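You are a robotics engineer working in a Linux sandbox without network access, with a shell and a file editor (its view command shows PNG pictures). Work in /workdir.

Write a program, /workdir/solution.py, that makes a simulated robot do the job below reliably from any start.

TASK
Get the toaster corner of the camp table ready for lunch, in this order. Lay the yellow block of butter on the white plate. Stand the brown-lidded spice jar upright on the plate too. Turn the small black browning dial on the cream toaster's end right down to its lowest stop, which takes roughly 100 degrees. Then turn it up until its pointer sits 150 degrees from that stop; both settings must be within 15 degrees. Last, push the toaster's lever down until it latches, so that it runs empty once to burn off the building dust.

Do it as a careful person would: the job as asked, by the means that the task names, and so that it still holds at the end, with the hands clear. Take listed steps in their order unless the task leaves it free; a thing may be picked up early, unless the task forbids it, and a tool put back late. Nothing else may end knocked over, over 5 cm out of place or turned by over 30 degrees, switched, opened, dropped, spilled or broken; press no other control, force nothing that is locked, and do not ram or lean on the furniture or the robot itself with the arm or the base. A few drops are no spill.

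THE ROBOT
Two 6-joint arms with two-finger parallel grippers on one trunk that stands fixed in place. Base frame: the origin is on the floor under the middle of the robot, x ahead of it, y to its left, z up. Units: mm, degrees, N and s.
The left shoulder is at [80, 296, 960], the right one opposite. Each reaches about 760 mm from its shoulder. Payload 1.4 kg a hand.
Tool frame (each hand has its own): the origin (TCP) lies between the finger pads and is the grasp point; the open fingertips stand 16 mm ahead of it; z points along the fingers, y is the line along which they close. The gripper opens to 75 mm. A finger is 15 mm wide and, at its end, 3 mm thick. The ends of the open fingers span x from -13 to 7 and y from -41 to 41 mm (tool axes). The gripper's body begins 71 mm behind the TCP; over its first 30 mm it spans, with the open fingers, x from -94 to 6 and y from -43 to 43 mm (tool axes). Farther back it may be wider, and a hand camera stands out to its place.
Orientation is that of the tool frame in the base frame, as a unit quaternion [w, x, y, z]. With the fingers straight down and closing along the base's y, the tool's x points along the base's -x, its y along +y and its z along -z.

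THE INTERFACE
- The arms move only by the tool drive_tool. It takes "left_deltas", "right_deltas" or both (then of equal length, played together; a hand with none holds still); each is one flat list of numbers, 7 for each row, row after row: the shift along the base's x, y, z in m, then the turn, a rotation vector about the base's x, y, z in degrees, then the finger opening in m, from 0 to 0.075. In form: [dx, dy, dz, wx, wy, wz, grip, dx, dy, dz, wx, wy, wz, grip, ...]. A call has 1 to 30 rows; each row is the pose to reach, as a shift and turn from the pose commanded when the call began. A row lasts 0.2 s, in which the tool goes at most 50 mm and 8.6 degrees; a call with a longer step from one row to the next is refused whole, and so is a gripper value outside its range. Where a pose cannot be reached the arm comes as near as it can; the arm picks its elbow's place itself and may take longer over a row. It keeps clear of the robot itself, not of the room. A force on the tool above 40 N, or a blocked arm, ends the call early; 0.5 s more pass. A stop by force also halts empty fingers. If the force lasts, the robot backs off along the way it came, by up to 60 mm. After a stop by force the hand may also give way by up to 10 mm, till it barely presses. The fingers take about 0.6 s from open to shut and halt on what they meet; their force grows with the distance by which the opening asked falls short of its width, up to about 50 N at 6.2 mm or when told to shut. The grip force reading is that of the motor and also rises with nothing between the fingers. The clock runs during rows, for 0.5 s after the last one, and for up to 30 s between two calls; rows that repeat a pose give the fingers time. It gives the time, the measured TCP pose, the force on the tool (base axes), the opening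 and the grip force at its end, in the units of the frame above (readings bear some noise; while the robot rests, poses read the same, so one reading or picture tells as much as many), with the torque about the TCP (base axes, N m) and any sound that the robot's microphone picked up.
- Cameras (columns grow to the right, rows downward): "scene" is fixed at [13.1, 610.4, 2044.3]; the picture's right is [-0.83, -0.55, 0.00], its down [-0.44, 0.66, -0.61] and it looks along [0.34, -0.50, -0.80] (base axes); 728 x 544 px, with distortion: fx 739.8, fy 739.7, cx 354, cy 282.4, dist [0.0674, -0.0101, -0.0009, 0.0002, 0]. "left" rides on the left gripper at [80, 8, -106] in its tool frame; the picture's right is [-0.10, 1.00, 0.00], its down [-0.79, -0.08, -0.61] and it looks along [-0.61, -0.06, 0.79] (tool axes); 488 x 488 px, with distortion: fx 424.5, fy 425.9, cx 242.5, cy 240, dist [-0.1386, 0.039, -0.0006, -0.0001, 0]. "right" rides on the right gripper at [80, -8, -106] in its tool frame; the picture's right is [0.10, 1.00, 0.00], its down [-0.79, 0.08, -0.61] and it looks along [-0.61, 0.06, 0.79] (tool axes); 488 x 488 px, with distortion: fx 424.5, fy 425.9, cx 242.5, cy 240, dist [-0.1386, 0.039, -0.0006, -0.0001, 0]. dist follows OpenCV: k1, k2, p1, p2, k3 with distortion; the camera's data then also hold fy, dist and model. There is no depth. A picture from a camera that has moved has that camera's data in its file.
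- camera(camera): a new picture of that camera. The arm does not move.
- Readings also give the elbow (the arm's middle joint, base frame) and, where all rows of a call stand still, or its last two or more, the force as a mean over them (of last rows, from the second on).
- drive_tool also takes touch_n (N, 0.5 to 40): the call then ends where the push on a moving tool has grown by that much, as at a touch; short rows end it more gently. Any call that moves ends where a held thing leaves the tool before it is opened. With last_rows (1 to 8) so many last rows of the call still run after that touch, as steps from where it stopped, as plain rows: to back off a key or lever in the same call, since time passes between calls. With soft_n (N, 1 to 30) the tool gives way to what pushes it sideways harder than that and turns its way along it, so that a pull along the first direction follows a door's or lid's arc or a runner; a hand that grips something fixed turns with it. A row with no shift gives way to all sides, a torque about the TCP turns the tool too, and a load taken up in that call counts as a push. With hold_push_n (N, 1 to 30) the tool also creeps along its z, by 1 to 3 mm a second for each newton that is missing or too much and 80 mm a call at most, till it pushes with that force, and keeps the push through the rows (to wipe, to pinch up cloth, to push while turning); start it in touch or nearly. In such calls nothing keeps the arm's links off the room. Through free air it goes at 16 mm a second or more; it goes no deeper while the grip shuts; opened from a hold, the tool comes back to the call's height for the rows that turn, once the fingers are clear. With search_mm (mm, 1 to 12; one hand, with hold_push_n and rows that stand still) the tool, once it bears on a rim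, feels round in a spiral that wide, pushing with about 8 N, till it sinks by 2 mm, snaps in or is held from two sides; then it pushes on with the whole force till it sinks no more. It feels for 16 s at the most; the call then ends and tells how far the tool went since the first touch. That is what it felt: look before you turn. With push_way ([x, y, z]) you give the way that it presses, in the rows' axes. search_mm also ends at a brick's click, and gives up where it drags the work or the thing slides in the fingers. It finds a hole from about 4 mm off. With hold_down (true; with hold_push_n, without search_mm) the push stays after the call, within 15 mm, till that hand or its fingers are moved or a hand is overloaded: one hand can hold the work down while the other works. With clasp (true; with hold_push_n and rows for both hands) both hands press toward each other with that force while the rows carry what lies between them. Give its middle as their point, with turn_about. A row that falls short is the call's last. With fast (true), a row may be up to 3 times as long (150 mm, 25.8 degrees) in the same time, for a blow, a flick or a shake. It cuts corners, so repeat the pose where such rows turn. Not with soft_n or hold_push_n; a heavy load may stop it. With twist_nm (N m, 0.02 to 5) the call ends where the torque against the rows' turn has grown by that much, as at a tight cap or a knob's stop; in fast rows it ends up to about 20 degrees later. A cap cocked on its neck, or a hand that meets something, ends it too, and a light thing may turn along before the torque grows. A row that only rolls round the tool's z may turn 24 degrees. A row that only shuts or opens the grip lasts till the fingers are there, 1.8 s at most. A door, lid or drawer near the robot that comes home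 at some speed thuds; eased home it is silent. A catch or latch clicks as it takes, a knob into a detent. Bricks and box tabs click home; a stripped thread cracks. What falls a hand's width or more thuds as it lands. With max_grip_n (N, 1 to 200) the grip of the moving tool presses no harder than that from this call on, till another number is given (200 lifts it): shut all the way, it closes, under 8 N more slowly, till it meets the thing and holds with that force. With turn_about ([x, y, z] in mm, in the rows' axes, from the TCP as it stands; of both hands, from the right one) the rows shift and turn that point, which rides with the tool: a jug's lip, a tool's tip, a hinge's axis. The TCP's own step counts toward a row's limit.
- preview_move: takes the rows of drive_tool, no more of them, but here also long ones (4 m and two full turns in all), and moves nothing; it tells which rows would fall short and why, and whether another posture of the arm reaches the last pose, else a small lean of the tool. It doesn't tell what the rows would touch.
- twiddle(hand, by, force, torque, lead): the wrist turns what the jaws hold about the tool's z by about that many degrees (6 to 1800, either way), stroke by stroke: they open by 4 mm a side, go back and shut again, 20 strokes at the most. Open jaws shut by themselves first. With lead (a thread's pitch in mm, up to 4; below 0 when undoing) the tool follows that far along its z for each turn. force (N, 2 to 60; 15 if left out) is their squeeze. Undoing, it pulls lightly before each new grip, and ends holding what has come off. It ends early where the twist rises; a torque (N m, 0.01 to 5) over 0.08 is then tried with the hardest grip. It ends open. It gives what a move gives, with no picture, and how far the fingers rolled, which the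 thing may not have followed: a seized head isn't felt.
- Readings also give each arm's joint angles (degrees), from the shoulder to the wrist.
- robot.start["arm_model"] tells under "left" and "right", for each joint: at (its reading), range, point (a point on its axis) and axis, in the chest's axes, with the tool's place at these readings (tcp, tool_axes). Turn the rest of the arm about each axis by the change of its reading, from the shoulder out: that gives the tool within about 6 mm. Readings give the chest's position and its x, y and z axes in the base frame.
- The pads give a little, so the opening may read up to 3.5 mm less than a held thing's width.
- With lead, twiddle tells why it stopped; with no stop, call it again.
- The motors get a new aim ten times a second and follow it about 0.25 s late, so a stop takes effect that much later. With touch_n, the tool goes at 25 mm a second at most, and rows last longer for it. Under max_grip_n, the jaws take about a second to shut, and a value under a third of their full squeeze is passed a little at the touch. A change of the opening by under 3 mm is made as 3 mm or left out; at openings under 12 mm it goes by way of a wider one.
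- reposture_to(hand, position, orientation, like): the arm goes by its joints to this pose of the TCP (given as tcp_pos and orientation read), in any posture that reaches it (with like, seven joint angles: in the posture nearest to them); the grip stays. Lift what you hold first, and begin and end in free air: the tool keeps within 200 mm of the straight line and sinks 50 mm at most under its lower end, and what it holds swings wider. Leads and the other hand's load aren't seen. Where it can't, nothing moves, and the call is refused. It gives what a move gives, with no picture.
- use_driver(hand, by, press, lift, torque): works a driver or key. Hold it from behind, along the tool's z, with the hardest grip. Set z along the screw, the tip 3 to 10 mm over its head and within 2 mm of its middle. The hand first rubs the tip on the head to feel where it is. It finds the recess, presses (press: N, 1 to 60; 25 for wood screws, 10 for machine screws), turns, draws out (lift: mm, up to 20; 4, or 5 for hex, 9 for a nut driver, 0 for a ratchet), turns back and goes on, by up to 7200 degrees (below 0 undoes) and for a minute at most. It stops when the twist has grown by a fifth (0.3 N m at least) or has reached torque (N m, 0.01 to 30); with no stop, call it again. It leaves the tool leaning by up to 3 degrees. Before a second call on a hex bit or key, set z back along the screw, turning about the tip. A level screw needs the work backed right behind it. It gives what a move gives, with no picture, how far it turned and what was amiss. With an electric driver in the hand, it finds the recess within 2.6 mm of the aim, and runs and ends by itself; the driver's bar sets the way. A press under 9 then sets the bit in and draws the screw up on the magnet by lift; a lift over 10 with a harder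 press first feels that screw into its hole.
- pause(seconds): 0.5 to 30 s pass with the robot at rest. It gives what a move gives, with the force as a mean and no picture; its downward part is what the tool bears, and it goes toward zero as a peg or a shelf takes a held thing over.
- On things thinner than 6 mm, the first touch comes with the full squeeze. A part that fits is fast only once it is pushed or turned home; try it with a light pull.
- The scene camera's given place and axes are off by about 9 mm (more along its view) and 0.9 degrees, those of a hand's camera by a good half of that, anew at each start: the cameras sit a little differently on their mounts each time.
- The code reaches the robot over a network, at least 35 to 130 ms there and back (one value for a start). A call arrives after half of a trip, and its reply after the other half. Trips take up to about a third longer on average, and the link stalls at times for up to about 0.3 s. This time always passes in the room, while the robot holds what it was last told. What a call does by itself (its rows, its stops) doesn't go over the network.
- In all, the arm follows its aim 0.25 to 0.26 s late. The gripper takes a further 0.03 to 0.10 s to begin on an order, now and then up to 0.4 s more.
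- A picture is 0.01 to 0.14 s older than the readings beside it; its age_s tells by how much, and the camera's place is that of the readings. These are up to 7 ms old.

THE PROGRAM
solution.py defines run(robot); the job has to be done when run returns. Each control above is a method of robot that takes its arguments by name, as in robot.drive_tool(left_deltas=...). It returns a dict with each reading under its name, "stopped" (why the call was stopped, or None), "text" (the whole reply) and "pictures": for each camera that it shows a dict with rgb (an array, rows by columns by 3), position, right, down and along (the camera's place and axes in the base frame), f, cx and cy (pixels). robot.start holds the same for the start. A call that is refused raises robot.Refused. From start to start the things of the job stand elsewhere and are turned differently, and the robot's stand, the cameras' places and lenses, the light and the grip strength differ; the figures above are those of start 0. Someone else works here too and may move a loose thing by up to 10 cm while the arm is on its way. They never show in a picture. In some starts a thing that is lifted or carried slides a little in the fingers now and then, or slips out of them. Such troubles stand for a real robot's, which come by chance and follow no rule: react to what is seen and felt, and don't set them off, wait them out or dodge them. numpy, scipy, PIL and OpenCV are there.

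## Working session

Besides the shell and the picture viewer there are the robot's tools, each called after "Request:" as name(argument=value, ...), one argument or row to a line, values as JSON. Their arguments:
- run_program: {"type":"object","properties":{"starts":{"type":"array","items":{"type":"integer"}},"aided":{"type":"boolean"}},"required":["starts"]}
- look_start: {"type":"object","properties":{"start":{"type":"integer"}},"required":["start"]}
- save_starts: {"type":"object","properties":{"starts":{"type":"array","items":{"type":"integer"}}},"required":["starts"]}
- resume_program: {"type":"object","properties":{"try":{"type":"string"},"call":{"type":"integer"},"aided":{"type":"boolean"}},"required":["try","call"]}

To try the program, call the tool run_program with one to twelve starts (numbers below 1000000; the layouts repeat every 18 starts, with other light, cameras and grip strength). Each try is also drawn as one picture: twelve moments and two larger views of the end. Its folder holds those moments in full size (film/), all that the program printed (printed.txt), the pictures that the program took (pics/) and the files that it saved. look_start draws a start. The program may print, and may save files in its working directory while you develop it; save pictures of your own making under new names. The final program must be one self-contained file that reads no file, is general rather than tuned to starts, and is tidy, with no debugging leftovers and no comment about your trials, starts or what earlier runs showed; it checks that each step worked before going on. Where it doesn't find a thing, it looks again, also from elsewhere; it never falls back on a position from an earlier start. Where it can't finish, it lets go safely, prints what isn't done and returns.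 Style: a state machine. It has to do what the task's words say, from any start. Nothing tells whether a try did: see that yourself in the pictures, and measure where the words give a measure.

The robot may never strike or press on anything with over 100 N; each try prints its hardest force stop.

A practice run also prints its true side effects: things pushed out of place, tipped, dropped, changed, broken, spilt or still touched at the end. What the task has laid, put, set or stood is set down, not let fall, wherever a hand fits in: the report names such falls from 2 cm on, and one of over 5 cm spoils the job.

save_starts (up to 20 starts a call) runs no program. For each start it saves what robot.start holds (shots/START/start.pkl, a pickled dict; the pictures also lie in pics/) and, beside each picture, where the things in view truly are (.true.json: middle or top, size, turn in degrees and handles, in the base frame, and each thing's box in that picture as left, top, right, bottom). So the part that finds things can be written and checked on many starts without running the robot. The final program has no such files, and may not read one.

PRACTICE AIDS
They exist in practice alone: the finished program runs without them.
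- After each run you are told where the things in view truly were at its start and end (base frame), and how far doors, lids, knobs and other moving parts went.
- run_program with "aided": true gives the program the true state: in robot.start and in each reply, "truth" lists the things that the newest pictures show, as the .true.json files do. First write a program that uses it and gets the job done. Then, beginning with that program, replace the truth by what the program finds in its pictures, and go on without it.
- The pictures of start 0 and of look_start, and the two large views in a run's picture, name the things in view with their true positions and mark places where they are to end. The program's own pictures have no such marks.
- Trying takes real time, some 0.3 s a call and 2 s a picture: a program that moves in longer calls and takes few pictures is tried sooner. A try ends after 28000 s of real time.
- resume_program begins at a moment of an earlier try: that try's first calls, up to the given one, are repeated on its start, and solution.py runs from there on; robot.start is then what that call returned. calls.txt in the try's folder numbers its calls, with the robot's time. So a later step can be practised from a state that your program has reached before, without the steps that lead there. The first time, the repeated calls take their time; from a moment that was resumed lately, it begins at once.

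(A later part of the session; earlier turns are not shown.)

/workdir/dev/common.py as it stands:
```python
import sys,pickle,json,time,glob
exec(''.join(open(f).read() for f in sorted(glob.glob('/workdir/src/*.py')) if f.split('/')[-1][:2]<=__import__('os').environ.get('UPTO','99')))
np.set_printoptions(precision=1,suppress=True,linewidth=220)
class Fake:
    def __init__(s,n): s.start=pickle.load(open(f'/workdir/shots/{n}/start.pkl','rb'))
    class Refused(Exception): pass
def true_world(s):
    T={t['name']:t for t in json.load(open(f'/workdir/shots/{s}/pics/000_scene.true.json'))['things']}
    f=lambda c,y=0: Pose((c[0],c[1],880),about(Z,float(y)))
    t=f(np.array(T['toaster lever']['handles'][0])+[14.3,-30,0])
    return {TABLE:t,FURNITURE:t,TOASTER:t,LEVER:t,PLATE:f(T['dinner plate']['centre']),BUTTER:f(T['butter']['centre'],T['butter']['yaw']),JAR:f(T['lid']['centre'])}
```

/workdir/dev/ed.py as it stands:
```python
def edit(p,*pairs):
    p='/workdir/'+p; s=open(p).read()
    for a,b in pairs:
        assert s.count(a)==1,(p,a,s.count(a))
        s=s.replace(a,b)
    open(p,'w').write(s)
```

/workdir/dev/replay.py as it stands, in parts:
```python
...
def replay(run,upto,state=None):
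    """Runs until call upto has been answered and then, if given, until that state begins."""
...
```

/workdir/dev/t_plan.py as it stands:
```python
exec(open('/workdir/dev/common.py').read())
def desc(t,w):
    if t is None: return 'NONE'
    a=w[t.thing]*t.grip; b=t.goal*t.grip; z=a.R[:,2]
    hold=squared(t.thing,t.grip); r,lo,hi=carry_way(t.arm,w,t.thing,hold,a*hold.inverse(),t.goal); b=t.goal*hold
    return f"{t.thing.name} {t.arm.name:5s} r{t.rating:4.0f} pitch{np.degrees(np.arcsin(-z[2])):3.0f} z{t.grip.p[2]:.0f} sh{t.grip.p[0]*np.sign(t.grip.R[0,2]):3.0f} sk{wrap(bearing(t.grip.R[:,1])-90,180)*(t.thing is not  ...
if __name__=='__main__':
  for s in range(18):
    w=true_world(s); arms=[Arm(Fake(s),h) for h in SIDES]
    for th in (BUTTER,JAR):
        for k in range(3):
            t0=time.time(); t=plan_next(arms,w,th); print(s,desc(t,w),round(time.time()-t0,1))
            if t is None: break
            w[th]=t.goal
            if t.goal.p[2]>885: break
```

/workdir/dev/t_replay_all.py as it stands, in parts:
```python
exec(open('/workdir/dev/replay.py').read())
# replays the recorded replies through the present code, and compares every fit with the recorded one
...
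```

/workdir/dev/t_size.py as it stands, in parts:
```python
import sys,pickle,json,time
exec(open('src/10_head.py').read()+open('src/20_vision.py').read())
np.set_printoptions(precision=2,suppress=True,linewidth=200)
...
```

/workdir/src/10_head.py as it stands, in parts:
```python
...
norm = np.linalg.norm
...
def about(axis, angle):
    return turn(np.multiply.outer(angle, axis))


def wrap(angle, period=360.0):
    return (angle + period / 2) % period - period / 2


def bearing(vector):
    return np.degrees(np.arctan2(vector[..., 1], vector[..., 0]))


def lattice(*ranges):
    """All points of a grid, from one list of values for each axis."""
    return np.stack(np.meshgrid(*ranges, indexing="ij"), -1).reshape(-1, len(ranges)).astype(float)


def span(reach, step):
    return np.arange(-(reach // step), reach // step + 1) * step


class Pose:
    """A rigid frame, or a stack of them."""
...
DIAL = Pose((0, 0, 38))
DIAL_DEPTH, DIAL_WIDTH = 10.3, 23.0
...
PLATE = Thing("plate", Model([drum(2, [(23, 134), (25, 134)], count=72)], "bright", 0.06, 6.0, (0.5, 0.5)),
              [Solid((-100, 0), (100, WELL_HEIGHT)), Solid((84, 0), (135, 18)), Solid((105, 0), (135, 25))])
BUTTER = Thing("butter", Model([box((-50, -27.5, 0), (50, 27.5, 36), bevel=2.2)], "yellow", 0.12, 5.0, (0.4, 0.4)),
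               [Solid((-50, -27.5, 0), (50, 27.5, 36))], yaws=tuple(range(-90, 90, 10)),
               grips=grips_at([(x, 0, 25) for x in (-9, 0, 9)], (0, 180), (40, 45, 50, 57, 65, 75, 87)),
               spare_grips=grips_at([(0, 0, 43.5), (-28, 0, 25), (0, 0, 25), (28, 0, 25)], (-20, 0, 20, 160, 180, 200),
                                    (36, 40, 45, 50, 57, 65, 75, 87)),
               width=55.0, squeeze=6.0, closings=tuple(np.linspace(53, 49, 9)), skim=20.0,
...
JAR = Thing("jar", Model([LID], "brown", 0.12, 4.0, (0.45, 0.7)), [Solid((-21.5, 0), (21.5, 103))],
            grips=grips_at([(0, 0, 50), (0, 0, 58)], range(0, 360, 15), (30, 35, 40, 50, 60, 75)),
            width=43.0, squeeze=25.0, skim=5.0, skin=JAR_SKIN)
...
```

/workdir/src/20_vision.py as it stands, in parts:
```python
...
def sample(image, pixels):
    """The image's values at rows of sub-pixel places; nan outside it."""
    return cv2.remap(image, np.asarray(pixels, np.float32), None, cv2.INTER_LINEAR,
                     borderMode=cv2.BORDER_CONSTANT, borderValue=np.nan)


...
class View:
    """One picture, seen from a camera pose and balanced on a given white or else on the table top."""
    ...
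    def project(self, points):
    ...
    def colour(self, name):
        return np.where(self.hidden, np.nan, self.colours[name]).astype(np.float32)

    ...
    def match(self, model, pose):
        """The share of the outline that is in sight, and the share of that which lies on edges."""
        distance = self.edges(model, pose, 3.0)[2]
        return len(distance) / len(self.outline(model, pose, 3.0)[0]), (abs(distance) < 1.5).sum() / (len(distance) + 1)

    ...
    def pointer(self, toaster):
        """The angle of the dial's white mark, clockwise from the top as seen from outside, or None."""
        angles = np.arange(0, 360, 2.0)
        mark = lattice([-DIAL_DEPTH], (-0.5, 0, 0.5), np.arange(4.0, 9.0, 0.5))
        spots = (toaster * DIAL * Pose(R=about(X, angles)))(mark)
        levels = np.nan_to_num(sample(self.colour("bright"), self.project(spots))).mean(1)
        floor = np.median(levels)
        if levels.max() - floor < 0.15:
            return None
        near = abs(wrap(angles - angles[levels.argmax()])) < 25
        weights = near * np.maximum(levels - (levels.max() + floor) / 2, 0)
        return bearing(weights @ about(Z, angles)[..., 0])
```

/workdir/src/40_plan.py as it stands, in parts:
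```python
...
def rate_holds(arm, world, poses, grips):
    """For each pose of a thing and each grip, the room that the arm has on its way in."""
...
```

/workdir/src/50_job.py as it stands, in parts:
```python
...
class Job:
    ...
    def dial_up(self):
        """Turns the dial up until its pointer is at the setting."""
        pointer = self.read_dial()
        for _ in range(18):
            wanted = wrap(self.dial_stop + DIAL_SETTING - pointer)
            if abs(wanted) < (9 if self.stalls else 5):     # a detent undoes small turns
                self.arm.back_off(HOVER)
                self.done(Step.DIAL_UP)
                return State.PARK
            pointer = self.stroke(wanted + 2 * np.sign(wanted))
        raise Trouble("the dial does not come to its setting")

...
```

View /tmp/o.png

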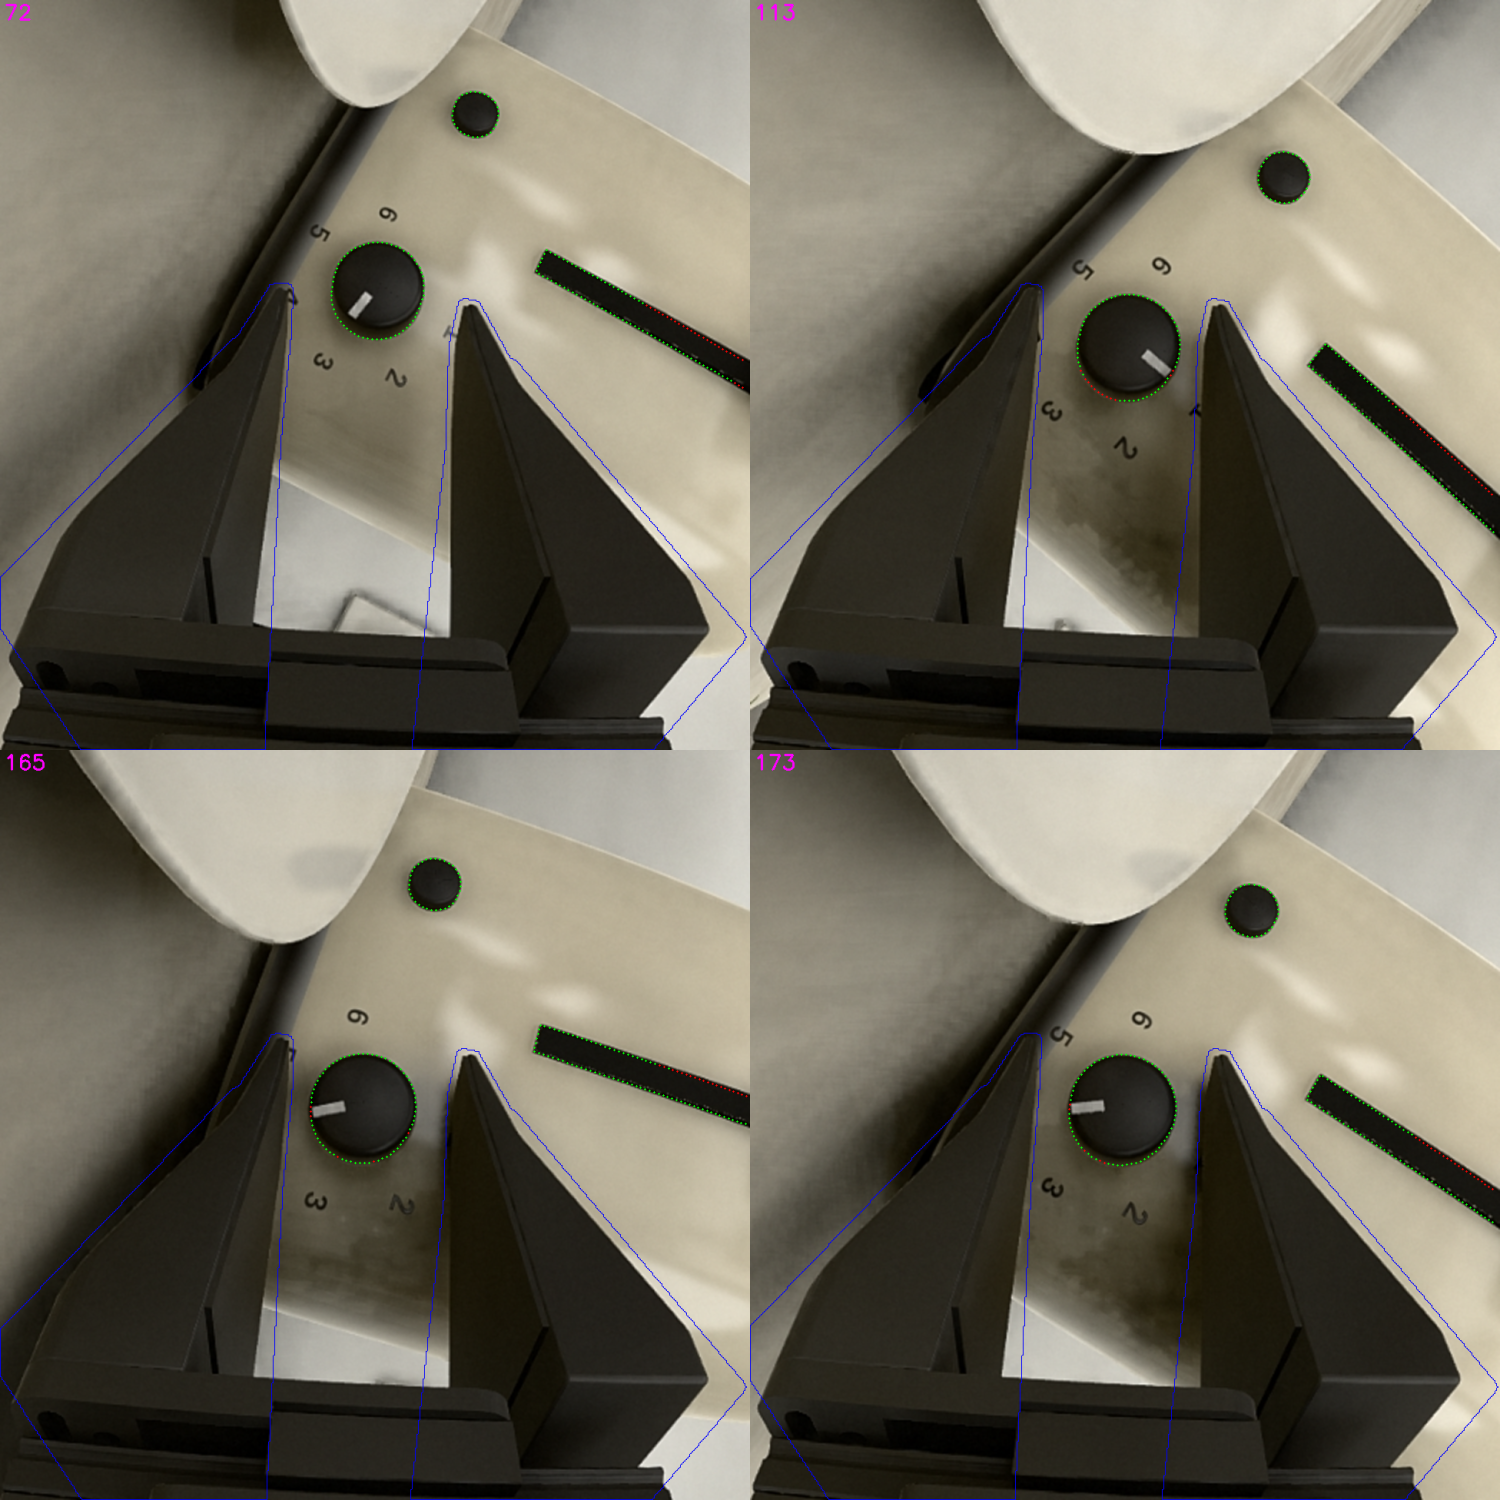

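```bash
cd /workdir && python3 - <<'E'
exec(open('dev/ed.py').read())
s=open('src/20_vision.py').read()
old=s[s.index('        angles = np.arange(0, 360, 2.0)\n        mark'):]
new='''        strips = Pose(R=about(X, np.arange(0, 360, 2)))(lattice([-DIAL_DEPTH], span(1.5, 0.25), np.linspace(3, 9, 25)))
        levels = np.nan_to_num(sample(self.colour("bright"), self.project((toaster * DIAL)(strips))))
        levels -= np.median(levels)
        best = levels.mean(1).argmax()
        if levels[best].mean() < 0.07:
            return None
        spots, weights = strips[best] @ np.c_[Z, -Y], np.maximum(levels[best] - levels[best].max() / 2, 0)
        place, lie = weights @ spots, np.linalg.eigh(np.cov(spots.T, aweights=weights))[1][:, 1]
        return bearing(place / norm(place) + lie * np.sign(lie @ place))    # between where it is and how it lies
'''
edit('src/20_vision.py',(old,new))
edit('src/50_job.py',("(9 if self.stalls else 5)","(9 if self.stalls else 6)"))
E
cat > /tmp/p3.py <<'E'
exec(open('/workdir/dev/common.py').read())
import re,os
rows=[]
for d in sorted(glob.glob('/workdir/runs/04[5-9]*')+glob.glob('/workdir/runs/05*')+glob.glob('/workdir/runs/06*')):
    if not os.path.exists(d+'/log.pkl'): continue
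    N=open(d+'/notes.txt').read().splitlines(); L=pickle.load(open(d+'/log.pkl','rb'))
    for l in N:
        m=re.match(r'\[(\d+)\]   pointer (-?[\d.e-]+)',l)
        if m:
            e=L[int(m.group(1))-1]; pic=list(e['reply']['pictures'].values())[0]
            parts,col,con,pose,cam,hid=e['fits'][-1]
            v=View(pic,Pose(*cam),e.get('white')); v.hidden=hid
            p=v.pointer(Pose(*pose))
            rows.append(np.nan if p is None else wrap(p-float(m.group(2))))
rows=np.array(rows); print(len(rows),np.isnan(rows).sum(),rows.mean(0),rows.std(0),abs(rows).max(0))
E
python3 /tmp/p3.py; sed -n 1,75p runs/061_start1076/notes.txt | cut -c1-220; cat runs/061_start1076/printed.txt
```

```text
756 0 0.031148211720403673 1.173982852192259 4.019991368091951
[0] == PARK
[2]  r t9 n39 at [ 177. -302.  987.] off [-0.4 -1.5 -0.5 -0.1 -0.8 -0.4] dq [ 36.2 -41.4  37.3 -11.5   0.3  36. ] strain [ 0.7  0.9 -0.5  0.4  0.   0.3] F [ 1. -1.  1.] gap 74.9 0.0
[3]  l t14 n24 at [177. 300. 989.] off [-0.2  0.   1.4 -0.  -0.7  0.3] dq [  0.  -44.9  40.6 -11.7   0.3   0.2] strain [ 0.1  0.6  0.1 -0.  -0.  -0.3] F [2. 1. 2.] gap 74.9 0.0
[3] == ORIENT
[4]   locate dark 3 (array([620.6,  29.9, 857.9]), -1.1, [1.0, 0.95])
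[5]   locate dark 3 (array([621.2,  33.1, 878.3]), -1.0, [1.0, 0.95])
[5]   locate bright 1 (array([424.6, 235. , 884.6]), -6.2, [1.0, 0.98])
[7]  r t24 n33 at [ 380. -107. 1076.] off [ 0.8  4.7 -4.  -0.1  0.7  0.1] dq [ 31.2  49.9 -55.1  -6.    0.    0.3] strain [ 0.2 -0.2  0.   0.2  0.2 -0.1] F [-2. -1. -2.] gap 74.9 0.0
[8]   mount right [ 6.8  1.3  5.9 -0.3 -0.   0.1]
[8]   locate dark 4 (array([618.4,  27.5, 882.2]), 1.5, [1.0, 0.94])
[8]   correct right by [-4.5  8.8 -6.5  1.4 -0.3 -2.5] error [-4.5  8.8 -6.5  1.4 -0.3 -2.5]
[10]  r t32 n33 at [ 169. -292.  983.] off [-3.1 -1.3  1.6 -0.6 -0.3  0.4] dq [-30.9 -50.2  55.2   6.3   0.1  -0.4] strain [-0.1  0.6  0.2 -0.4 -0.4  0.2] F [2. 2. 1.] gap 74.9 0.0
[12]  l t40 n33 at [ 397.  139. 1074.] off [ 3.5 -0.4 -5.7  0.5  0.5 -0.1] dq [ 26.8  51.5 -56.8  -6.    0.4   0.6] strain [ 0.2 -0.3  0.   0.3 -0.1 -0. ] F [-6.  3. -5.] gap 74.9 0.0
[13]   mount left [-0.2 -0.6  4.   0.3 -0.1 -0.1]
[13]   locate dark 4 (array([610.4,  28.5, 877.9]), -1.2, [1.0, 0.92])
[13]   correct left by [ 5.2  2.8 -4.1 -0.5 -1.3  0.2] error [ 0.7 11.7 -4.1 -0.5 -1.3  0.2]
[15]  l t48 n33 at [174. 310. 983.] off [-3.9 -2.1 -0.1 -0.5 -0.1 -0.4] dq [-26.8 -51.8  57.1   6.1  -0.8  -0.9] strain [-0.3  0.6 -0.  -0.4  0.2 -0.3] F [ 1. -3.  2.] gap 74.9 0.0
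[16]   locate brown 1 (array([477. , -65. , 882.3]), -0.3, [1.0, 0.96])
[16] == SURVEY
[17]   locate dark 3 (array([621.2,  33. , 878.3]), -1.0, [1.0, 0.95])
[17]   locate bright 1 (array([424.6, 235. , 884.6]), -6.1, [1.0, 0.98])
[17]   locate yellow 1 None
[18]  r t53 n14 at [ 180. -231. 1087.] off [ 3.1  3.3 -2.7  0.2  1.3 -0.3] dq [ 24.7   0.9 -23.9   7.3  -0.6   0.2] strain [ 0.  -0.7  0.  -0.   0.1 -0.4] F [ 0. -2. -3.] gap 74.9 0.1
[20]  r t56 n14 at [ 172. -292.  984.] off [-0.9 -1.3  2.6 -0.4 -1.2  0.6] dq [-24.5  -1.4  23.8  -7.5   0.8  -0.2] strain [0.5 0.5 0.  0.  0.1 0.7] F [1. 1. 2.] gap 74.9 0.0
[20]   locate bright 1 (array([432.3, 239.6, 873.2]), -6.1, [0.53, 0.99])
[20]   locate bright 1 (array([425. , 243.1, 880. ]), -6.1, [0.53, 0.99])
[20]   locate yellow 1 (array([466.1,  23.4, 876.3]), -14.2, [0.83, 0.98])
[21]   locate brown 1 (array([477. , -65.4, 882.5]), -0.4, [1.0, 0.96])
[21] == CHOOSE
[21] == PICK butter left 17 goal [429.7 270.6 886. ]
[23]  l t68 n49 at [403.  35. 954.] off [ 3.3  1.4 -4.2  0.5 -0.   0.3] dq [ 44.6  52.1 -24.5 -50.8  21.1  22.9] strain [-0.  -0.1 -0.   0.1 -0.1 -0. ] F [-2.  3. -1.] gap 74.9 0.1
[24]   locate yellow 1 None
[24] TROUBLE in pick the butter is not in sight where it was
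[24] == RECOVER
[25]  l t70 n2 at [403.  35. 954.] off [ 1.   0.1 -0.8  0.   0.1 -0.1] dq [0. 0. 0. 0. 0. 0.] strain [-0.  -0.1 -0.   0.1 -0.1 -0. ] F [-2.  3. -2.] gap 74.9 0.0
[26]  l t72 n11 at [ 352.   47. 1017.] off [-0.2 -0.2  0.3 -0.   0.3 -0.1] dq [  4.9 -10.5  -3.   15.    3.    4.1] strain [ 0.1 -0.1  0.3 -0.3  0.3  0.1] F [ 1.  1. -4.] gap 74.9 0.1
[26] == PARK
[28]  l t83 n47 at [177. 312. 984.] off [-0.9  0.6 -0.   0.2 -0.6 -0.1] dq [-49.3 -41.5  27.4  35.4 -23.5 -26.7] strain [ 0.   0.7 -0.  -0.2  0.1  0.1] F [ 1. -3.  2.] gap 74.9 0.1
[28] == SURVEY
[29]   locate dark 3 (array([621.2,  33. , 878.3]), -0.9, [1.0, 0.95])
[29]   locate bright 1 (array([424.7, 234.5, 885.3]), -7.2, [1.0, 0.93])
[29]   locate yellow 1 (array([399.4,  73.7, 881.3]), -13.6, [0.85, 0.91])
[30]   locate brown 1 (array([477.2, -65.5, 882.5]), -0.6, [1.0, 0.91])
[30] == CHOOSE
[30] == PICK butter left 4 goal [395.8  44.2 880. ]
[32]  l t98 n32 at [367.  98. 963.] off [ 1.5 -0.5 -4.9  0.2  0.4  0.4] dq [ 35.   43.5 -21.8 -36.7   0.1   1.2] strain [ 0.1 -0.2 -0.1  0.2 -0.  -0.2] F [-2.  3. -1.] gap 74.9 0.0
[33]   locate yellow 1 (array([405.3,  75.3, 874.7]), -14.0, [1.0, 0.91])
[33]   correct left by [-4.5 -0.   6.   0.1  1.   0.4] error [-3.8 11.6  2.  -0.4 -0.3  0.6]
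[34]  l t99 n1 at [369.  95. 959.] off [-1.   0.2 -0.8  0.   0.4 -0.5] dq [-0.4  0.9  1.9 -4.2 -0.3 -1.3] strain [-0.  -0.2  0.1 -0.3  0.3  0. ] F [-1. -0.  2.] gap 74.9 0.0
[35]  l t101 n4 at [386.  84. 930.] off [-0.1 -0.3 -0.4 -0.1 -0.1  0. ] dq [ 0.1  5.3  0.8 -6.4  0.5  0.4] strain [-0.1 -0.1 -0.1  0.   0.2 -0. ] F [-1.  0.  2.] gap 74.9 0.0
[36]   locate yellow 1 (array([400.3,  74.9, 879.1]), -12.4, [0.92, 0.91])
[36]   correct left by [-0.1  1.2  1.1 -0.1  0.8 -1.2] error [-3.9 12.8  3.1 -0.5  0.5 -0.5]
[37]  l t102 n4 at [411.  76. 922.] off [11.3  0.  17.2 -0.6 -3.7  0.7] dq [ 0.2  5.   0.4 -5.8  1.   0.8] strain [-0.1  1.5  0.6  1.  -1.6  0.3] F [-1.  2.  9.] gap 74.9 0.0
[37] TROUBLE in pick the left hand has met something
[37] == RECOVER
[38]  l t103 n2 at [411.  76. 922.] off [ 0.2  0.2 -0.1  0.   0.   0. ] dq [0. 0. 0. 0. 0. 0.] strain [-0.   1.5  0.6  1.1 -1.6  0.3] F [-3.  3.  8.] gap 74.9 0.1
[39]  l t106 n11 at [372.  99. 993.] off [-0.7  0.4  0.4  0.1  0.1  0.2] dq [  0.6 -12.4  -2.3  14.8   0.3   0.5] strain [-0.1  0.1  0.1 -0.3 -0.1 -0.2] F [ 2.  0. -3.] gap 74.9 0.1
[39] == PARK
[41]  l t114 n33 at [173. 312. 991.] off [-0.4 -0.5  0.7 -0.2 -0.7 -0.5] dq [-35.6 -40.6  21.5  39.4  -3.8  -1.4] strain [-0.   0.8 -0.  -0.2  0.2  0.3] F [ 2. -2.  0.] gap 74.9 0.1
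[41] == SURVEY
[42]   locate dark 3 (array([621.2,  33. , 878.4]), -1.0, [1.0, 0.95])
[42]   locate bright 1 (array([409.4, 228.6, 885.7]), 0.8, [1.0, 0.87])
[42]   locate yellow 1 (array([399.2,  72.3, 881.2]), -13.5, [0.85, 0.89])
[42] == INSPECT
[43]   locate brown 1 (array([477.3, -65.1, 882.2]), -0.3, [1.0, 0.91])
[43]   locate brown 1 (array([481.6,  39.1, 882.5]), 82.0, [1.0, 0.86])
[45]  r t125 n41 at [ 393.  -57. 1056.] off [-3.8  1.9 -5.9 -0.5  1.  -0.2] dq [ 34.7  64.9 -72.2   0.6   1.6   2.4] strain [ 0.   0.3 -0.9  0.   0.  -0. ] F [-4. -3. -3.] gap 74.9 0.0
[46] == PARK
[48]  r t134 n41 at [ 175. -290.  984.] off [ 2.5  1.3  2.6 -0.  -1.   0.2] dq [-35.1 -64.   71.7  -0.9  -1.8  -2.3] strain [-0.6  0.3 -0.1  0.2  0.  -0.4] F [ 0.  2. -0.] gap 74.9 0.0
[48]   locate brown 1 (array([472.1, -63.4, 880.6]), -8.8, [1.0, 0.93])
[48]   locate brown 1 (array([477.2, -65.2, 882.3]), -9.2, [1.0, 0.96])
[48] == CHOOSE
[48] == PICK butter left 9 goal [395.8  44.2 880. ]
[50]  l t150 n46 at [340.  90. 958.] off [ 0.2  1.7 -9.1  0.8  1.1  0.1] dq [ 48.7  30.2   3.  -64.9  29.   22.8] strain [ 0.3 -0.4 -0.4 -0.1  0.5  0.2] F [-1.  2.  1.] gap 74.9 0.1
[51]   locate yellow 1 (array([401.1,  74.6, 881.4]), -13.2, [1.0, 0.87])
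PICK: the butter is not in sight where it was
PICK: the left hand has met something
the butter is set down again: it has slid in the fingers
the butter is set down again: it has slid in the fingers
done: butter laid on the plate
done: spice jar stood on the plate
done: dial turned down to its stop
done: dial turned up by 150 degrees
done: lever latched
```

```bash
cd /workdir && ls -t dev | head -30; ls shots | tr '\n' ' '; nproc; sed -n 75,135p runs/061_start1076/notes.txt | cut -c1-200
```

```text
pointer_test.py
t_bfits2.py
t_replay_all.py
rec0.py
t_rim2.py
t_rim.py
t_1076.py
t_pfits.py
t_change.py
t_p1080.py
t_touch.py
t_iou.py
t_bfits.py
x_lever.py
x_grip.py
t_stiff2.py
t_stiff.py
t_stops.py
t_occl3.py
t_occl2.py
t_occl.py
t_plate.py
replay.py
t_lean3.py
t_lean2.py
t_lean.py
x_nudge.py
t_skew.py
x_slip.py
rec.py
0 1 10 100 101 102 103 104 105 106 107 108 109 11 110 111 112 113 114 115 116 117 118 119 12 120 121 122 123 124 125 126 127 128 129 13 130 131 132 133 134 135 136 137 138 139 14 140 141 142 143 144 145 146 147 148 149 15 150 151 152 153 154 155 156 157 158 16 17 19 2 20 27 3 4 42 43 44 45 46 47 48 49 5 50 51 52 53 54 55 56 57 58 59 6 60 61 62 63 64 65 66 67 68 69 7 70 71 72 73 74 75 76 77 78 79 8 80 81 9 2
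[51]   locate yellow 1 (array([401.1,  74.6, 881.4]), -13.2, [1.0, 0.87])
[51]   correct left by [-1.1 -0.5 -0.8  0.1  0.5 -0.3] error [-5.  12.3  2.3 -0.4  1.  -0.8]
[52]  l t151 n1 at [349.  84. 962.] off [ 1.1 -2.7  0.7 -0.5 -0.3 -0.4] dq [-0.8  0.8 -0.1 -3.  -0.2 -1.1] strain [ 0.1 -0.4 -0.3  0.4  0.6  0.1] F [-5.  3.  0.] gap 74.9 0.0
[53]  l t152 n4 at [376.  80. 943.] off [ 0.1  0.8  1.8  0.3 -0.2  0.3] dq [-3.1  7.  -1.2 -6.2 -2.  -2.1] strain [-0.1 -0.2 -0.1 -0.1  0.   0.1] F [-4.  2. -0.] gap 74.9 0.1
[54]   locate yellow 1 (array([398.7,  76.6, 880.9]), -13.3, [0.86, 0.78])
[54]   correct left by [-0.7 -2.9 -1.4  0.4 -1.1 -0.1] error [-5.7  9.4  0.9 -0.1 -0.1 -0.9]
[55]  l t154 n4 at [400.  74. 923.] off [ 0.9 -0.2 -0.4 -0.1  0.   0.1] dq [-3.5  6.4 -2.2 -4.3 -3.8 -1.4] strain [-0.2 -0.3  0.2 -0.5 -0.3 -0.2] F [-3.  2. -1.] gap 74.9 0.1
[56]  l t158 n8 at [402.  72. 925.] off [ 1.6 -1.7  1.7 -0.4 -0.6 -0.3] dq [0. 0. 0. 0. 0. 0.] strain [-0.2 -0.3  0.1  0.4 -0.1  0.1] F [-1.  1.  0.] gap 52.5 4.5
[58]  l t161 n11 at [394.  77. 932.] off [ -6.9   4.5 -13.5   1.4   2.7  -0.7] dq [ 0.  -2.  -2.9  4.9  0.   0. ] strain [-0.  -0.6 -0.6 -1.5  0.9  0.1] F [ 0. -1. -6.] gap 52.5 4.6
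[59]   locate bright 1 (array([410.5, 236.4, 880.2]), 0.9, [0.36, 0.97])
[59]   locate brown 1 (array([477.5, -64.4, 881.6]), -10.3, [0.77, 0.94])
[59] == CARRY
[60]  l t162 n4 at [393.  78. 969.] off [-0.4  1.1 -0.   0.2  0.2  0.1] dq [ 0.  -2.9 -5.9  8.8  0.   0. ] strain [ 0.  -0.6 -0.5 -2.   0.9  0.1] F [-3.  2. -7.] gap 52.5 4.8
[61] == SET_DOWN
[62]  l t164 n2 at [393.  77. 961.] off [ 1.3 -0.4 -1.5 -0.2 -0.1 -0. ] dq [ 0.   0.5  1.3 -1.8  0.   0. ] strain [-0.  -0.5 -0.9 -1.3  0.9 -0. ] F [ 0. -1.  0.] gap 52.5 4.9
[63]  l t165 n2 at [393.  77. 955.] off [ 1.2 -1.1  1.6 -0.1 -0.3  0.2] dq [ 0.1  0.4  1.2 -1.4  0.2  0.1] strain [-0.1 -0.6 -0.5 -1.3  0.6 -0.1] F [ 2. -1.  0.] gap 52.5 5.1
[64]  l t166 n2 at [391.  78. 945.] off [-0.8  0.2 -1.8 -0.1  0.2 -0.1] dq [-0.1  0.3  1.3 -1.5 -0.3 -0.1] strain [-0.1 -0.6 -0.8 -1.1  0.9 -0.2] F [ 0. -1. -0.] gap 52.5 4.8
[65]  l t167 n2 at [394.  76. 942.] off [ 2.3 -1.3  4.  -0.  -0.4 -0.2] dq [ 0.1  0.8  1.1 -2.   0.3 -0. ] strain [-0.  -0.7 -0.1 -1.3  0.9  0.2] F [-1. -0.  1.] gap 52.5 4.6
[66]  l t168 n2 at [394.  76. 938.] off [ 1.8 -1.4  3.7 -0.7 -1.   0.3] dq [ 0.   0.3  1.2 -1.1 -0.   0.4] strain [-0.1 -0.3 -0.3 -0.4  0.5 -0. ] F [ 1. -0.  2.] gap 52.5 4.6
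[67]  l t169 n2 at [393.  77. 929.] off [ 0.8 -0.4 -1.7  0.   0.1 -0.2] dq [-0.1  0.7  0.4  0.  -0.4 -0.2] strain [-0.  -0.7 -0.3 -0.1  0.8  0.1] F [ 0. -1.  0.] gap 52.5 5.0
[68]  l t170 n2 at [393.  76. 927.] off [ 1.3 -1.5  5.3 -0.3 -0.4  0.4] dq [ 0.1  0.6  1.3 -1.9  0.2  0.2] strain [-0.2 -0.4  0.5 -0.8  0.3 -0.3] F [0. 0. 4.] gap 52.5 4.9
[69]  l t171 n2 at [396.  76. 926.] off [ 3.6 -1.3  6.6 -0.7 -1.4 -0.2] dq [-0.2  0.5  1.1 -1.3 -0.5 -0.4] strain [-0.   0.2  0.4  0.3  0.3  0.2] F [-2. -2.  1.] gap 52.5 4.8
[70]  l t172 n2 at [396.  77. 926.] off [ 0.1  0.2 -0.3  0.   0.   0. ] dq [0. 0. 0. 0. 0. 0.] strain [-0.   0.1  0.4  0.4  0.3  0.3] F [-1. -1.  4.] gap 74.6 0.1
[71]  l t174 n9 at [334.  94. 971.] off [-1.1  2.9 -3.1  0.6  0.2  0.3] dq [  6.1 -15.    0.7  17.8   4.3   5. ] strain [ 0.   0.2 -0.2  0.3 -0.1  0.2] F [-1.  4. -3.] gap 74.6 0.1
[71] == PARK
[73]  l t184 n42 at [170. 309. 990.] off [-1.8 -0.1  1.3 -0.1 -0.3 -0. ] dq [-47.4 -28.4  -0.7  58.5 -26.8 -22.6] strain [ 0.1  0.8 -0.1 -0.1  0.1  0.3] F [-0. -2. -3.] gap 74.6 0.1
[73] == SURVEY
[74]   locate dark 3 (array([621.2,  33. , 878.3]), -0.9, [1.0, 0.95])
[74]   locate bright 1 (array([409.6, 230.4, 885. ]), -3.8, [1.0, 0.87])
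[74]   locate yellow 1 (array([392.2,  73.4, 881.8]), -13.9, [0.92, 0.86])
[74] == INSPECT
[75]   locate brown 1 (array([477.2, -65.2, 882.4]), -0.6, [1.0, 0.96])
[75]   locate brown 1 (array([481.8,  39.2, 882.4]), 82.0, [1.0, 0.86])
[77]  r t194 n40 at [ 399.  -64. 1059.] off [ 1.4 -4.4 -3.9 -0.6  0.6 -0.4] dq [ 34.   63.9 -71.9   1.    1.7   1.2] strain [-0.   0.1 -0.5 -0.  -0.  -0.1] F [-5. -4. -5.] gap 74.9 0.0
[78] == PARK
[80]  r t204 n40 at [ 173. -290.  982.] off [ 0.5  0.9  1.4  0.  -1.1  0.5] dq [-34.1 -64.1  72.3  -1.   -1.8  -1.3] strain [-0.3  0.8 -0.3  0.1  0.1  0. ] F [1. 1. 2.] gap 74.9 0.1
[80]   locate brown 1 (array([472.1, -64.2, 880.9]), -7.2, [1.0, 0.96])
[80]   locate brown 1 (array([477.1, -65.5, 882.6]), -5.3, [1.0, 0.96])
[80] == CHOOSE
[80] == PICK butter left 4 goal [395.8  44.2 880. ]
[82]  l t225 n45 at [332.  91. 959.] off [-1.2  0.3 -8.1  0.8  1.   0.2] dq [ 48.5  28.1   4.1 -64.   28.1  22.8] strain [ 0.  -0.3 -0.3 -0.1  0.  -0.1] F [-0.  0.  2.] gap 74.6 0.0
[83]   locate yellow 1 (array([393.4,  73.5, 879.4]), -13.5, [1.0, 0.92])
[83]   correct left by [ 0.3  3.3  1.6 -0.2  1.  -0.3] error [-5.4 12.7  2.5 -0.3  1.  -1.3]
[84]  l t226 n1 at [342.  88. 961.] off [ 0.6 -0.2 -0.5 -0.   0.  -0.3] dq [-0.3  1.6  0.2 -4.   0.5 -1.1] strain [-0.1 -0.1 -0.4 -0.1 -0.   0.1] F [-1. -0.  1.] gap 74.6 0.1
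[85]  l t228 n4 at [370.  82. 943.] off [ 1.5 -0.1  1.7 -0.3 -0.1 -0.1] dq [-3.   7.1 -1.1 -7.  -2.  -1.9] strain [ 0.2 -0.1 -0.2 -0.   0.4  0.2] F [-4.  3. -0.] gap 74.6 0.1
[86]   locate yellow 1 (array([391. ,  79.1, 881.1]), -13.7, [0.84, 0.8])
[86]   correct left by [-0.1 -3.5 -1.6  0.4 -1.2 -0.2] error [-5.5  9.2  0.9  0.1 -0.2 -1.5]
[87]  l t229 n3 at [394.  76. 923.] off [ 1.4 -0.5 -0.4 -0.2 -0.  -0. ] dq [-3.1  6.2 -2.2 -3.8 -3.  -1.2] strain [ 0.1 -0.1 -0.1 -0.   0.3  0. ] F [-5.  4. -1.] gap 74.6 0.1
[88] TROUBLE in follow the left arm was stopped: stopped in row 4 (left hand): the held thing left the tool; the commanded pose is now the measured one
[89]  l t233 n2 at [396.  73. 925.] off [-0.2 -0.2 -0.   0.   0.   0. ] dq [0. 0. 0. 0. 0. 0.] strain [-0.1  0.   0.  -0.  -0.  -0. ] F [-0.  0. -0.] gap 74.9 0.0
[90] TROUBLE in follow the left arm was stopped: stopped in row 3 (left hand): the held thing left the tool; the commanded pose is now the measured one
[92]  l t238 n11 at [389.  78. 934.] off [ -5.7   4.4 -12.2   1.3   2.3  -0.3] dq [-0.  -2.  -2.9  4.9 -0.  -0. ] strain [ 0.1 -0.4 -0.6 -1.7  0.5 -0.2] F [-2.  3. -5.] gap 52.5 4.7
[93]   locate bright 1 (array([411. , 240.5, 878.3]), -5.0, [0.38, 0.97])
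[93]   locate brown 1 (array([477.1, -65.2, 882.3]), -4.3, [0.82, 0.89])
[93] == CARRY
[94]  l t240 n4 at [388.  78. 969.] off [-0.5 -0.4 -0.2  0.1  0.1 -0.2] dq [ 0.  -2.8 -5.7  8.5  0.  -0. ] strain [ 0.  -0.5 -0.5 -1.9  0.6 -0.1] F [ 0.  1. -5.] gap 52.5 5.3
[95] == SET_DOWN
[96]  l t241 n2 at [388.  77. 960.] off [ 0.7 -0.2 -2.  -0.   0.  -0.1] dq [-0.   0.5  1.3 -1.8 -0.  -0. ] strain [-0.  -0.5 -0.7 -1.6  0.6 -0.1] F [ 0. -1.  1.] gap 52.5 4.9
[97]  l t242 n2 at [388.  77. 953.] off [ 0.1 -0.2  0.  -0.   0.  -0.1] dq [ 0.1  0.4  1.3 -1.7  0.2  0.1] strain [-0.  -0.6 -0.7 -1.6  0.7 -0.1] F [ 0. -0.  1.] gap 52.5 4.8
[98]  l t243 n2 at [390.  77. 950.] off [ 2.5 -1.   4.4 -0.5 -0.7  0.1] dq [ 0.   0.6  1.2 -1.8  0.1  0.1] strain [ 0.1 -0.4 -0.4 -1.2  0.7  0.1] F [1. 0. 1.] gap 52.5 5.2
[99]  l t244 n2 at [389.  77. 943.] off [ 1.5 -0.8  0.5 -0.2 -0.4  0.2] dq [ 0.1  0.5  0.8 -0.4 -0.1  0.1] strain [ 0.1 -0.5 -0.4 -0.6  0.5 -0. ] F [1. 0. 1.] gap 52.5 4.3
```

```bash
cd /workdir && cat dev/replay.py; cat dev/t_1076.py | head -40; COLS=2 python3 dev/overlay.py runs/061_start1076 /tmp/o.png 29 33 36 42
```

```text
exec(open('/workdir/dev/t_plan.py').read().split("if __name__")[0])
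import os
class Stop(BaseException): pass
class Replay:
    class Refused(Exception): pass
    def __init__(s,run,upto):
        s.L=pickle.load(open(f'/workdir/runs/{run}/log.pkl','rb')); s.i=0; s.upto=upto
        f=f'/workdir/runs/{run}/start.pkl'
        s.start=pickle.load(open(f if os.path.exists(f) else f"/workdir/shots/{run.split('start')[1]}/start.pkl",'rb'))
    def __getattr__(s,name):
        def call(**kw):
            while s.i<len(s.L) and 'held' in s.L[s.i]: s.i+=1
            if s.i>=s.upto: raise Stop()
            e=s.L[s.i]; s.i+=1
            assert e['call']==name,(s.i,name,e['call'])
            return e['reply']
        return call
def replay(run,upto,state=None):
    """Runs until call upto has been answered and then, if given, until that state begins."""
    job=Job(Replay(run,upto))
    if state:
        f=getattr(job,state)
        def g():
            if job.robot.i>=upto: raise Stop()
            return f()
        setattr(job,state,g)
    try: job.run()
    except Stop: pass
    return job
exec(open('/workdir/dev/common.py').read())
F=pickle.load(open('/tmp/bfits.pkl','rb'))
for f in F:
    if f['run']=='059_start1076' and f['call'] in (17,22,25):
        v=View(f['pic'],Pose(*f['campose']),f['white']); v.hidden=f['hid']; m=BUTTER.model; P=Pose(*f['pose']); print(f['call'],f['note'])
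        for yaw in range(0,180,15):
            across=span(60,3.5); places=P.p+(lattice(across,across,[0]) if f['cam']=='scene' else lattice(across,across,span(22,15))@v.camera.R.T)
            r=v.search(m,places,[about(Z,yaw)])
            points, normals = v.outline(m, r, 8.0); outward = m.margin * normals @ v.camera.R.T[:2]
            i,o=(sample(v.colour('yellow'),v.project(r(points)+w*outward)[None]) for w in (-1,1)); sc=np.nan_to_num(np.clip((i-o)/m.contrast,-1,1.3)).mean()
            c=v.confirm(m,r,ROUGHLY if f['cam']=='scene' else (20,20,12,2,2,6),0.35)
            print('  ',yaw,r.p.round(),round(float(sc),2),c and (c.p.round(),round(float(c.yaw)),np.round(v.match(m,c),2).tolist()))
        if f['call']==17: cv2.imwrite('/tmp/o.png',cv2.resize(np.hstack([f['pic']['rgb'][360:460,340:440,::-1],cv2.cvtColor((np.nan_to_num(v.colour('yellow'))[360:460,340:440]*600).clip(0,255).astype(np.uint8),cv2.COLOR_GRAY2BGR)]),None,fx=5,fy=5,interpolation=cv2.INTER_NEAREST))
```

View /tmp/o.png

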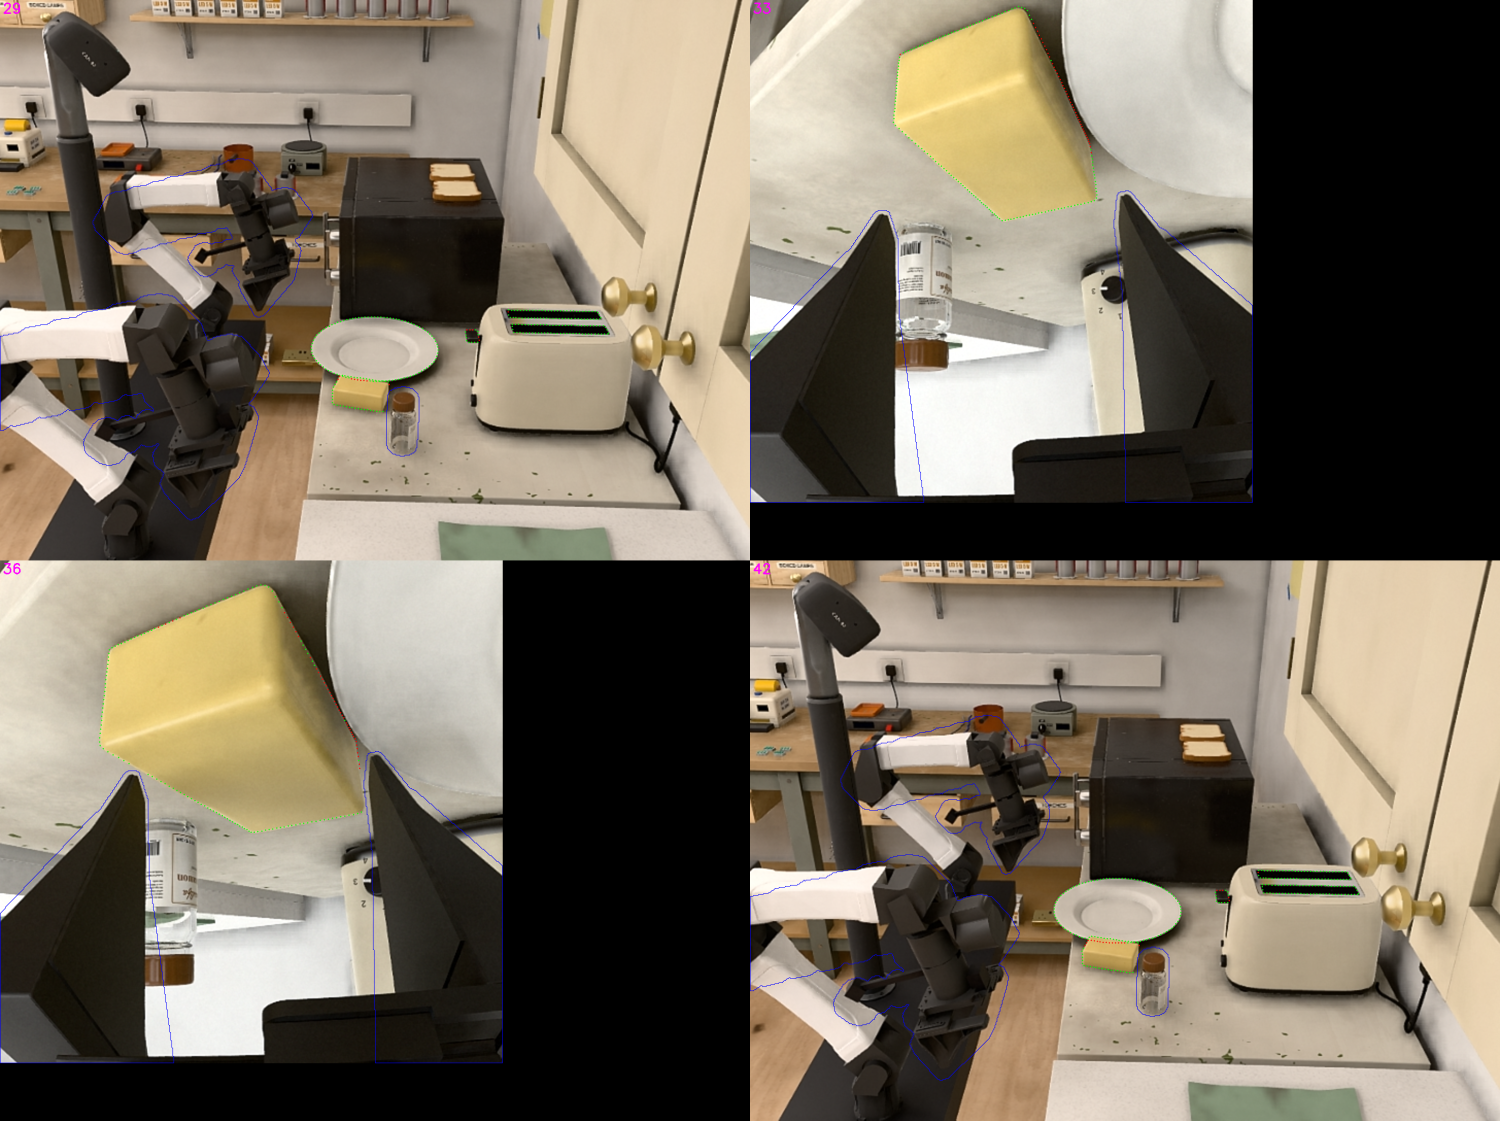

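```bash
cd /workdir && cat > /tmp/r1.py <<'E'
exec(open('/workdir/dev/replay.py').read())
job=replay('061_start1076',30,'pick')
w=job.world
for t in (PLATE,BUTTER,JAR): print(t.name,w[t].p,round(float(w[t].yaw),1))
def show(p,w):
    while p:
        print('  ',p.thing.name,p.arm.name,'grip',p.grip.p,'head %.0f pitch %.0f'%(bearing(p.grip.R[:,2]),-np.degrees(np.arcsin(p.grip.R[2,2]))),'goal',p.goal.p,round(float(p.goal.yaw)),'rating %.1f pick %.1f'%(p.rating,rate_holds(p.arm,w,w[p.thing],p.grip[None])[0]))
        w={**w,p.thing:p.goal}; p=p.sequel
show(job.transfer,w)
for arm in job.arms:
    for name,G in (('normal',BUTTER.grips),('spare',BUTTER.spare_grips)):
        r=rate_holds(arm,w,w[BUTTER],G)
        for k in np.argsort(-r)[:6]:
            if r[k]>0: print(arm.name,name,G.p[k],'head %.0f pitch %.0f'%(bearing(G.R[k][:,2]),-np.degrees(np.arcsin(G.R[k][2,2]))),'%.1f'%r[k])
E
time python3 /tmp/r1.py; cat dev/t_plan.py | head -60
```

```text
PICK: the butter is not in sight where it was
plate [424.9 243.6 880. ] -7.2
butter [399.3  75.7 880. ] -13.6
jar [477.4 -61.9 880. ] -0.6
   butter left grip [ 0.  0. 25.] head -20 pitch 57 goal [395.8  44.2 880. ] -21 rating 4.4 pick 4.4
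   butter left grip [ 0.  0. 25.] head 0 pitch 50 goal [434.5 270.  886. ] -20 rating 20.6 pick 20.6
right spare [ 0.   0.  43.5] head 0 pitch 36 8.6
right spare [ 0.   0.  43.5] head 20 pitch 36 8.6
right spare [ 0.   0.  43.5] head 20 pitch 40 7.1
right spare [ 0.   0.  43.5] head 0 pitch 40 7.1
right spare [ 0.   0.  43.5] head 20 pitch 45 5.6
right spare [ 0.   0.  43.5] head 0 pitch 45 5.6
left spare [ 0.   0.  43.5] head -20 pitch 45 10.8
left spare [28.  0. 25.] head -20 pitch 75 10.6
left spare [ 0.   0.  43.5] head -20 pitch 36 10.3
left spare [ 0.   0.  43.5] head -20 pitch 40 10.2
left spare [ 0.   0.  43.5] head -20 pitch 50 9.2
left spare [ 0.   0.  43.5] head 0 pitch 36 8.6
exec(open('/workdir/dev/common.py').read())
def desc(t,w):
    if t is None: return 'NONE'
    a=w[t.thing]*t.grip; b=t.goal*t.grip; z=a.R[:,2]
    hold=squared(t.thing,t.grip); r,lo,hi=carry_way(t.arm,w,t.thing,hold,a*hold.inverse(),t.goal); b=t.goal*hold
    return f"{t.thing.name} {t.arm.name:5s} r{t.rating:4.0f} pitch{np.degrees(np.arcsin(-z[2])):3.0f} z{t.grip.p[2]:.0f} sh{t.grip.p[0]*np.sign(t.grip.R[0,2]):3.0f} sk{wrap(bearing(t.grip.R[:,1])-90,180)*(t.thing is not JAR):3.0f} head{bearing(a.R[:,1])-90:5.0f}->{bearing(b.R[:,1])-90:5.0f} sp{t.arm.solve(a)[1]:4.0f},{t.arm.solve(b)[1]:4.0f} at{(t.goal.p-w[PLATE].p)[:2] if norm(t.goal.p-w[PLATE].p)<100 else ('TABLE',t.goal.p[:2])} way{r:3.0f} low{len(lo.p)} high{len(hi.p)} h{hi[0](t.thing.skin)[:,2].min()-880:.0f} gate{hi.p[0,0]-w[TABLE].p[0]+275:.0f}"
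if __name__=='__main__':
  for s in range(18):
    w=true_world(s); arms=[Arm(Fake(s),h) for h in SIDES]
    for th in (BUTTER,JAR):
        for k in range(3):
            t0=time.time(); t=plan_next(arms,w,th); print(s,desc(t,w),round(time.time()-t0,1))
            if t is None: break
            w[th]=t.goal
            if t.goal.p[2]>885: break
real	0m11.512s
user	0m10.957s
sys	0m0.614s
```

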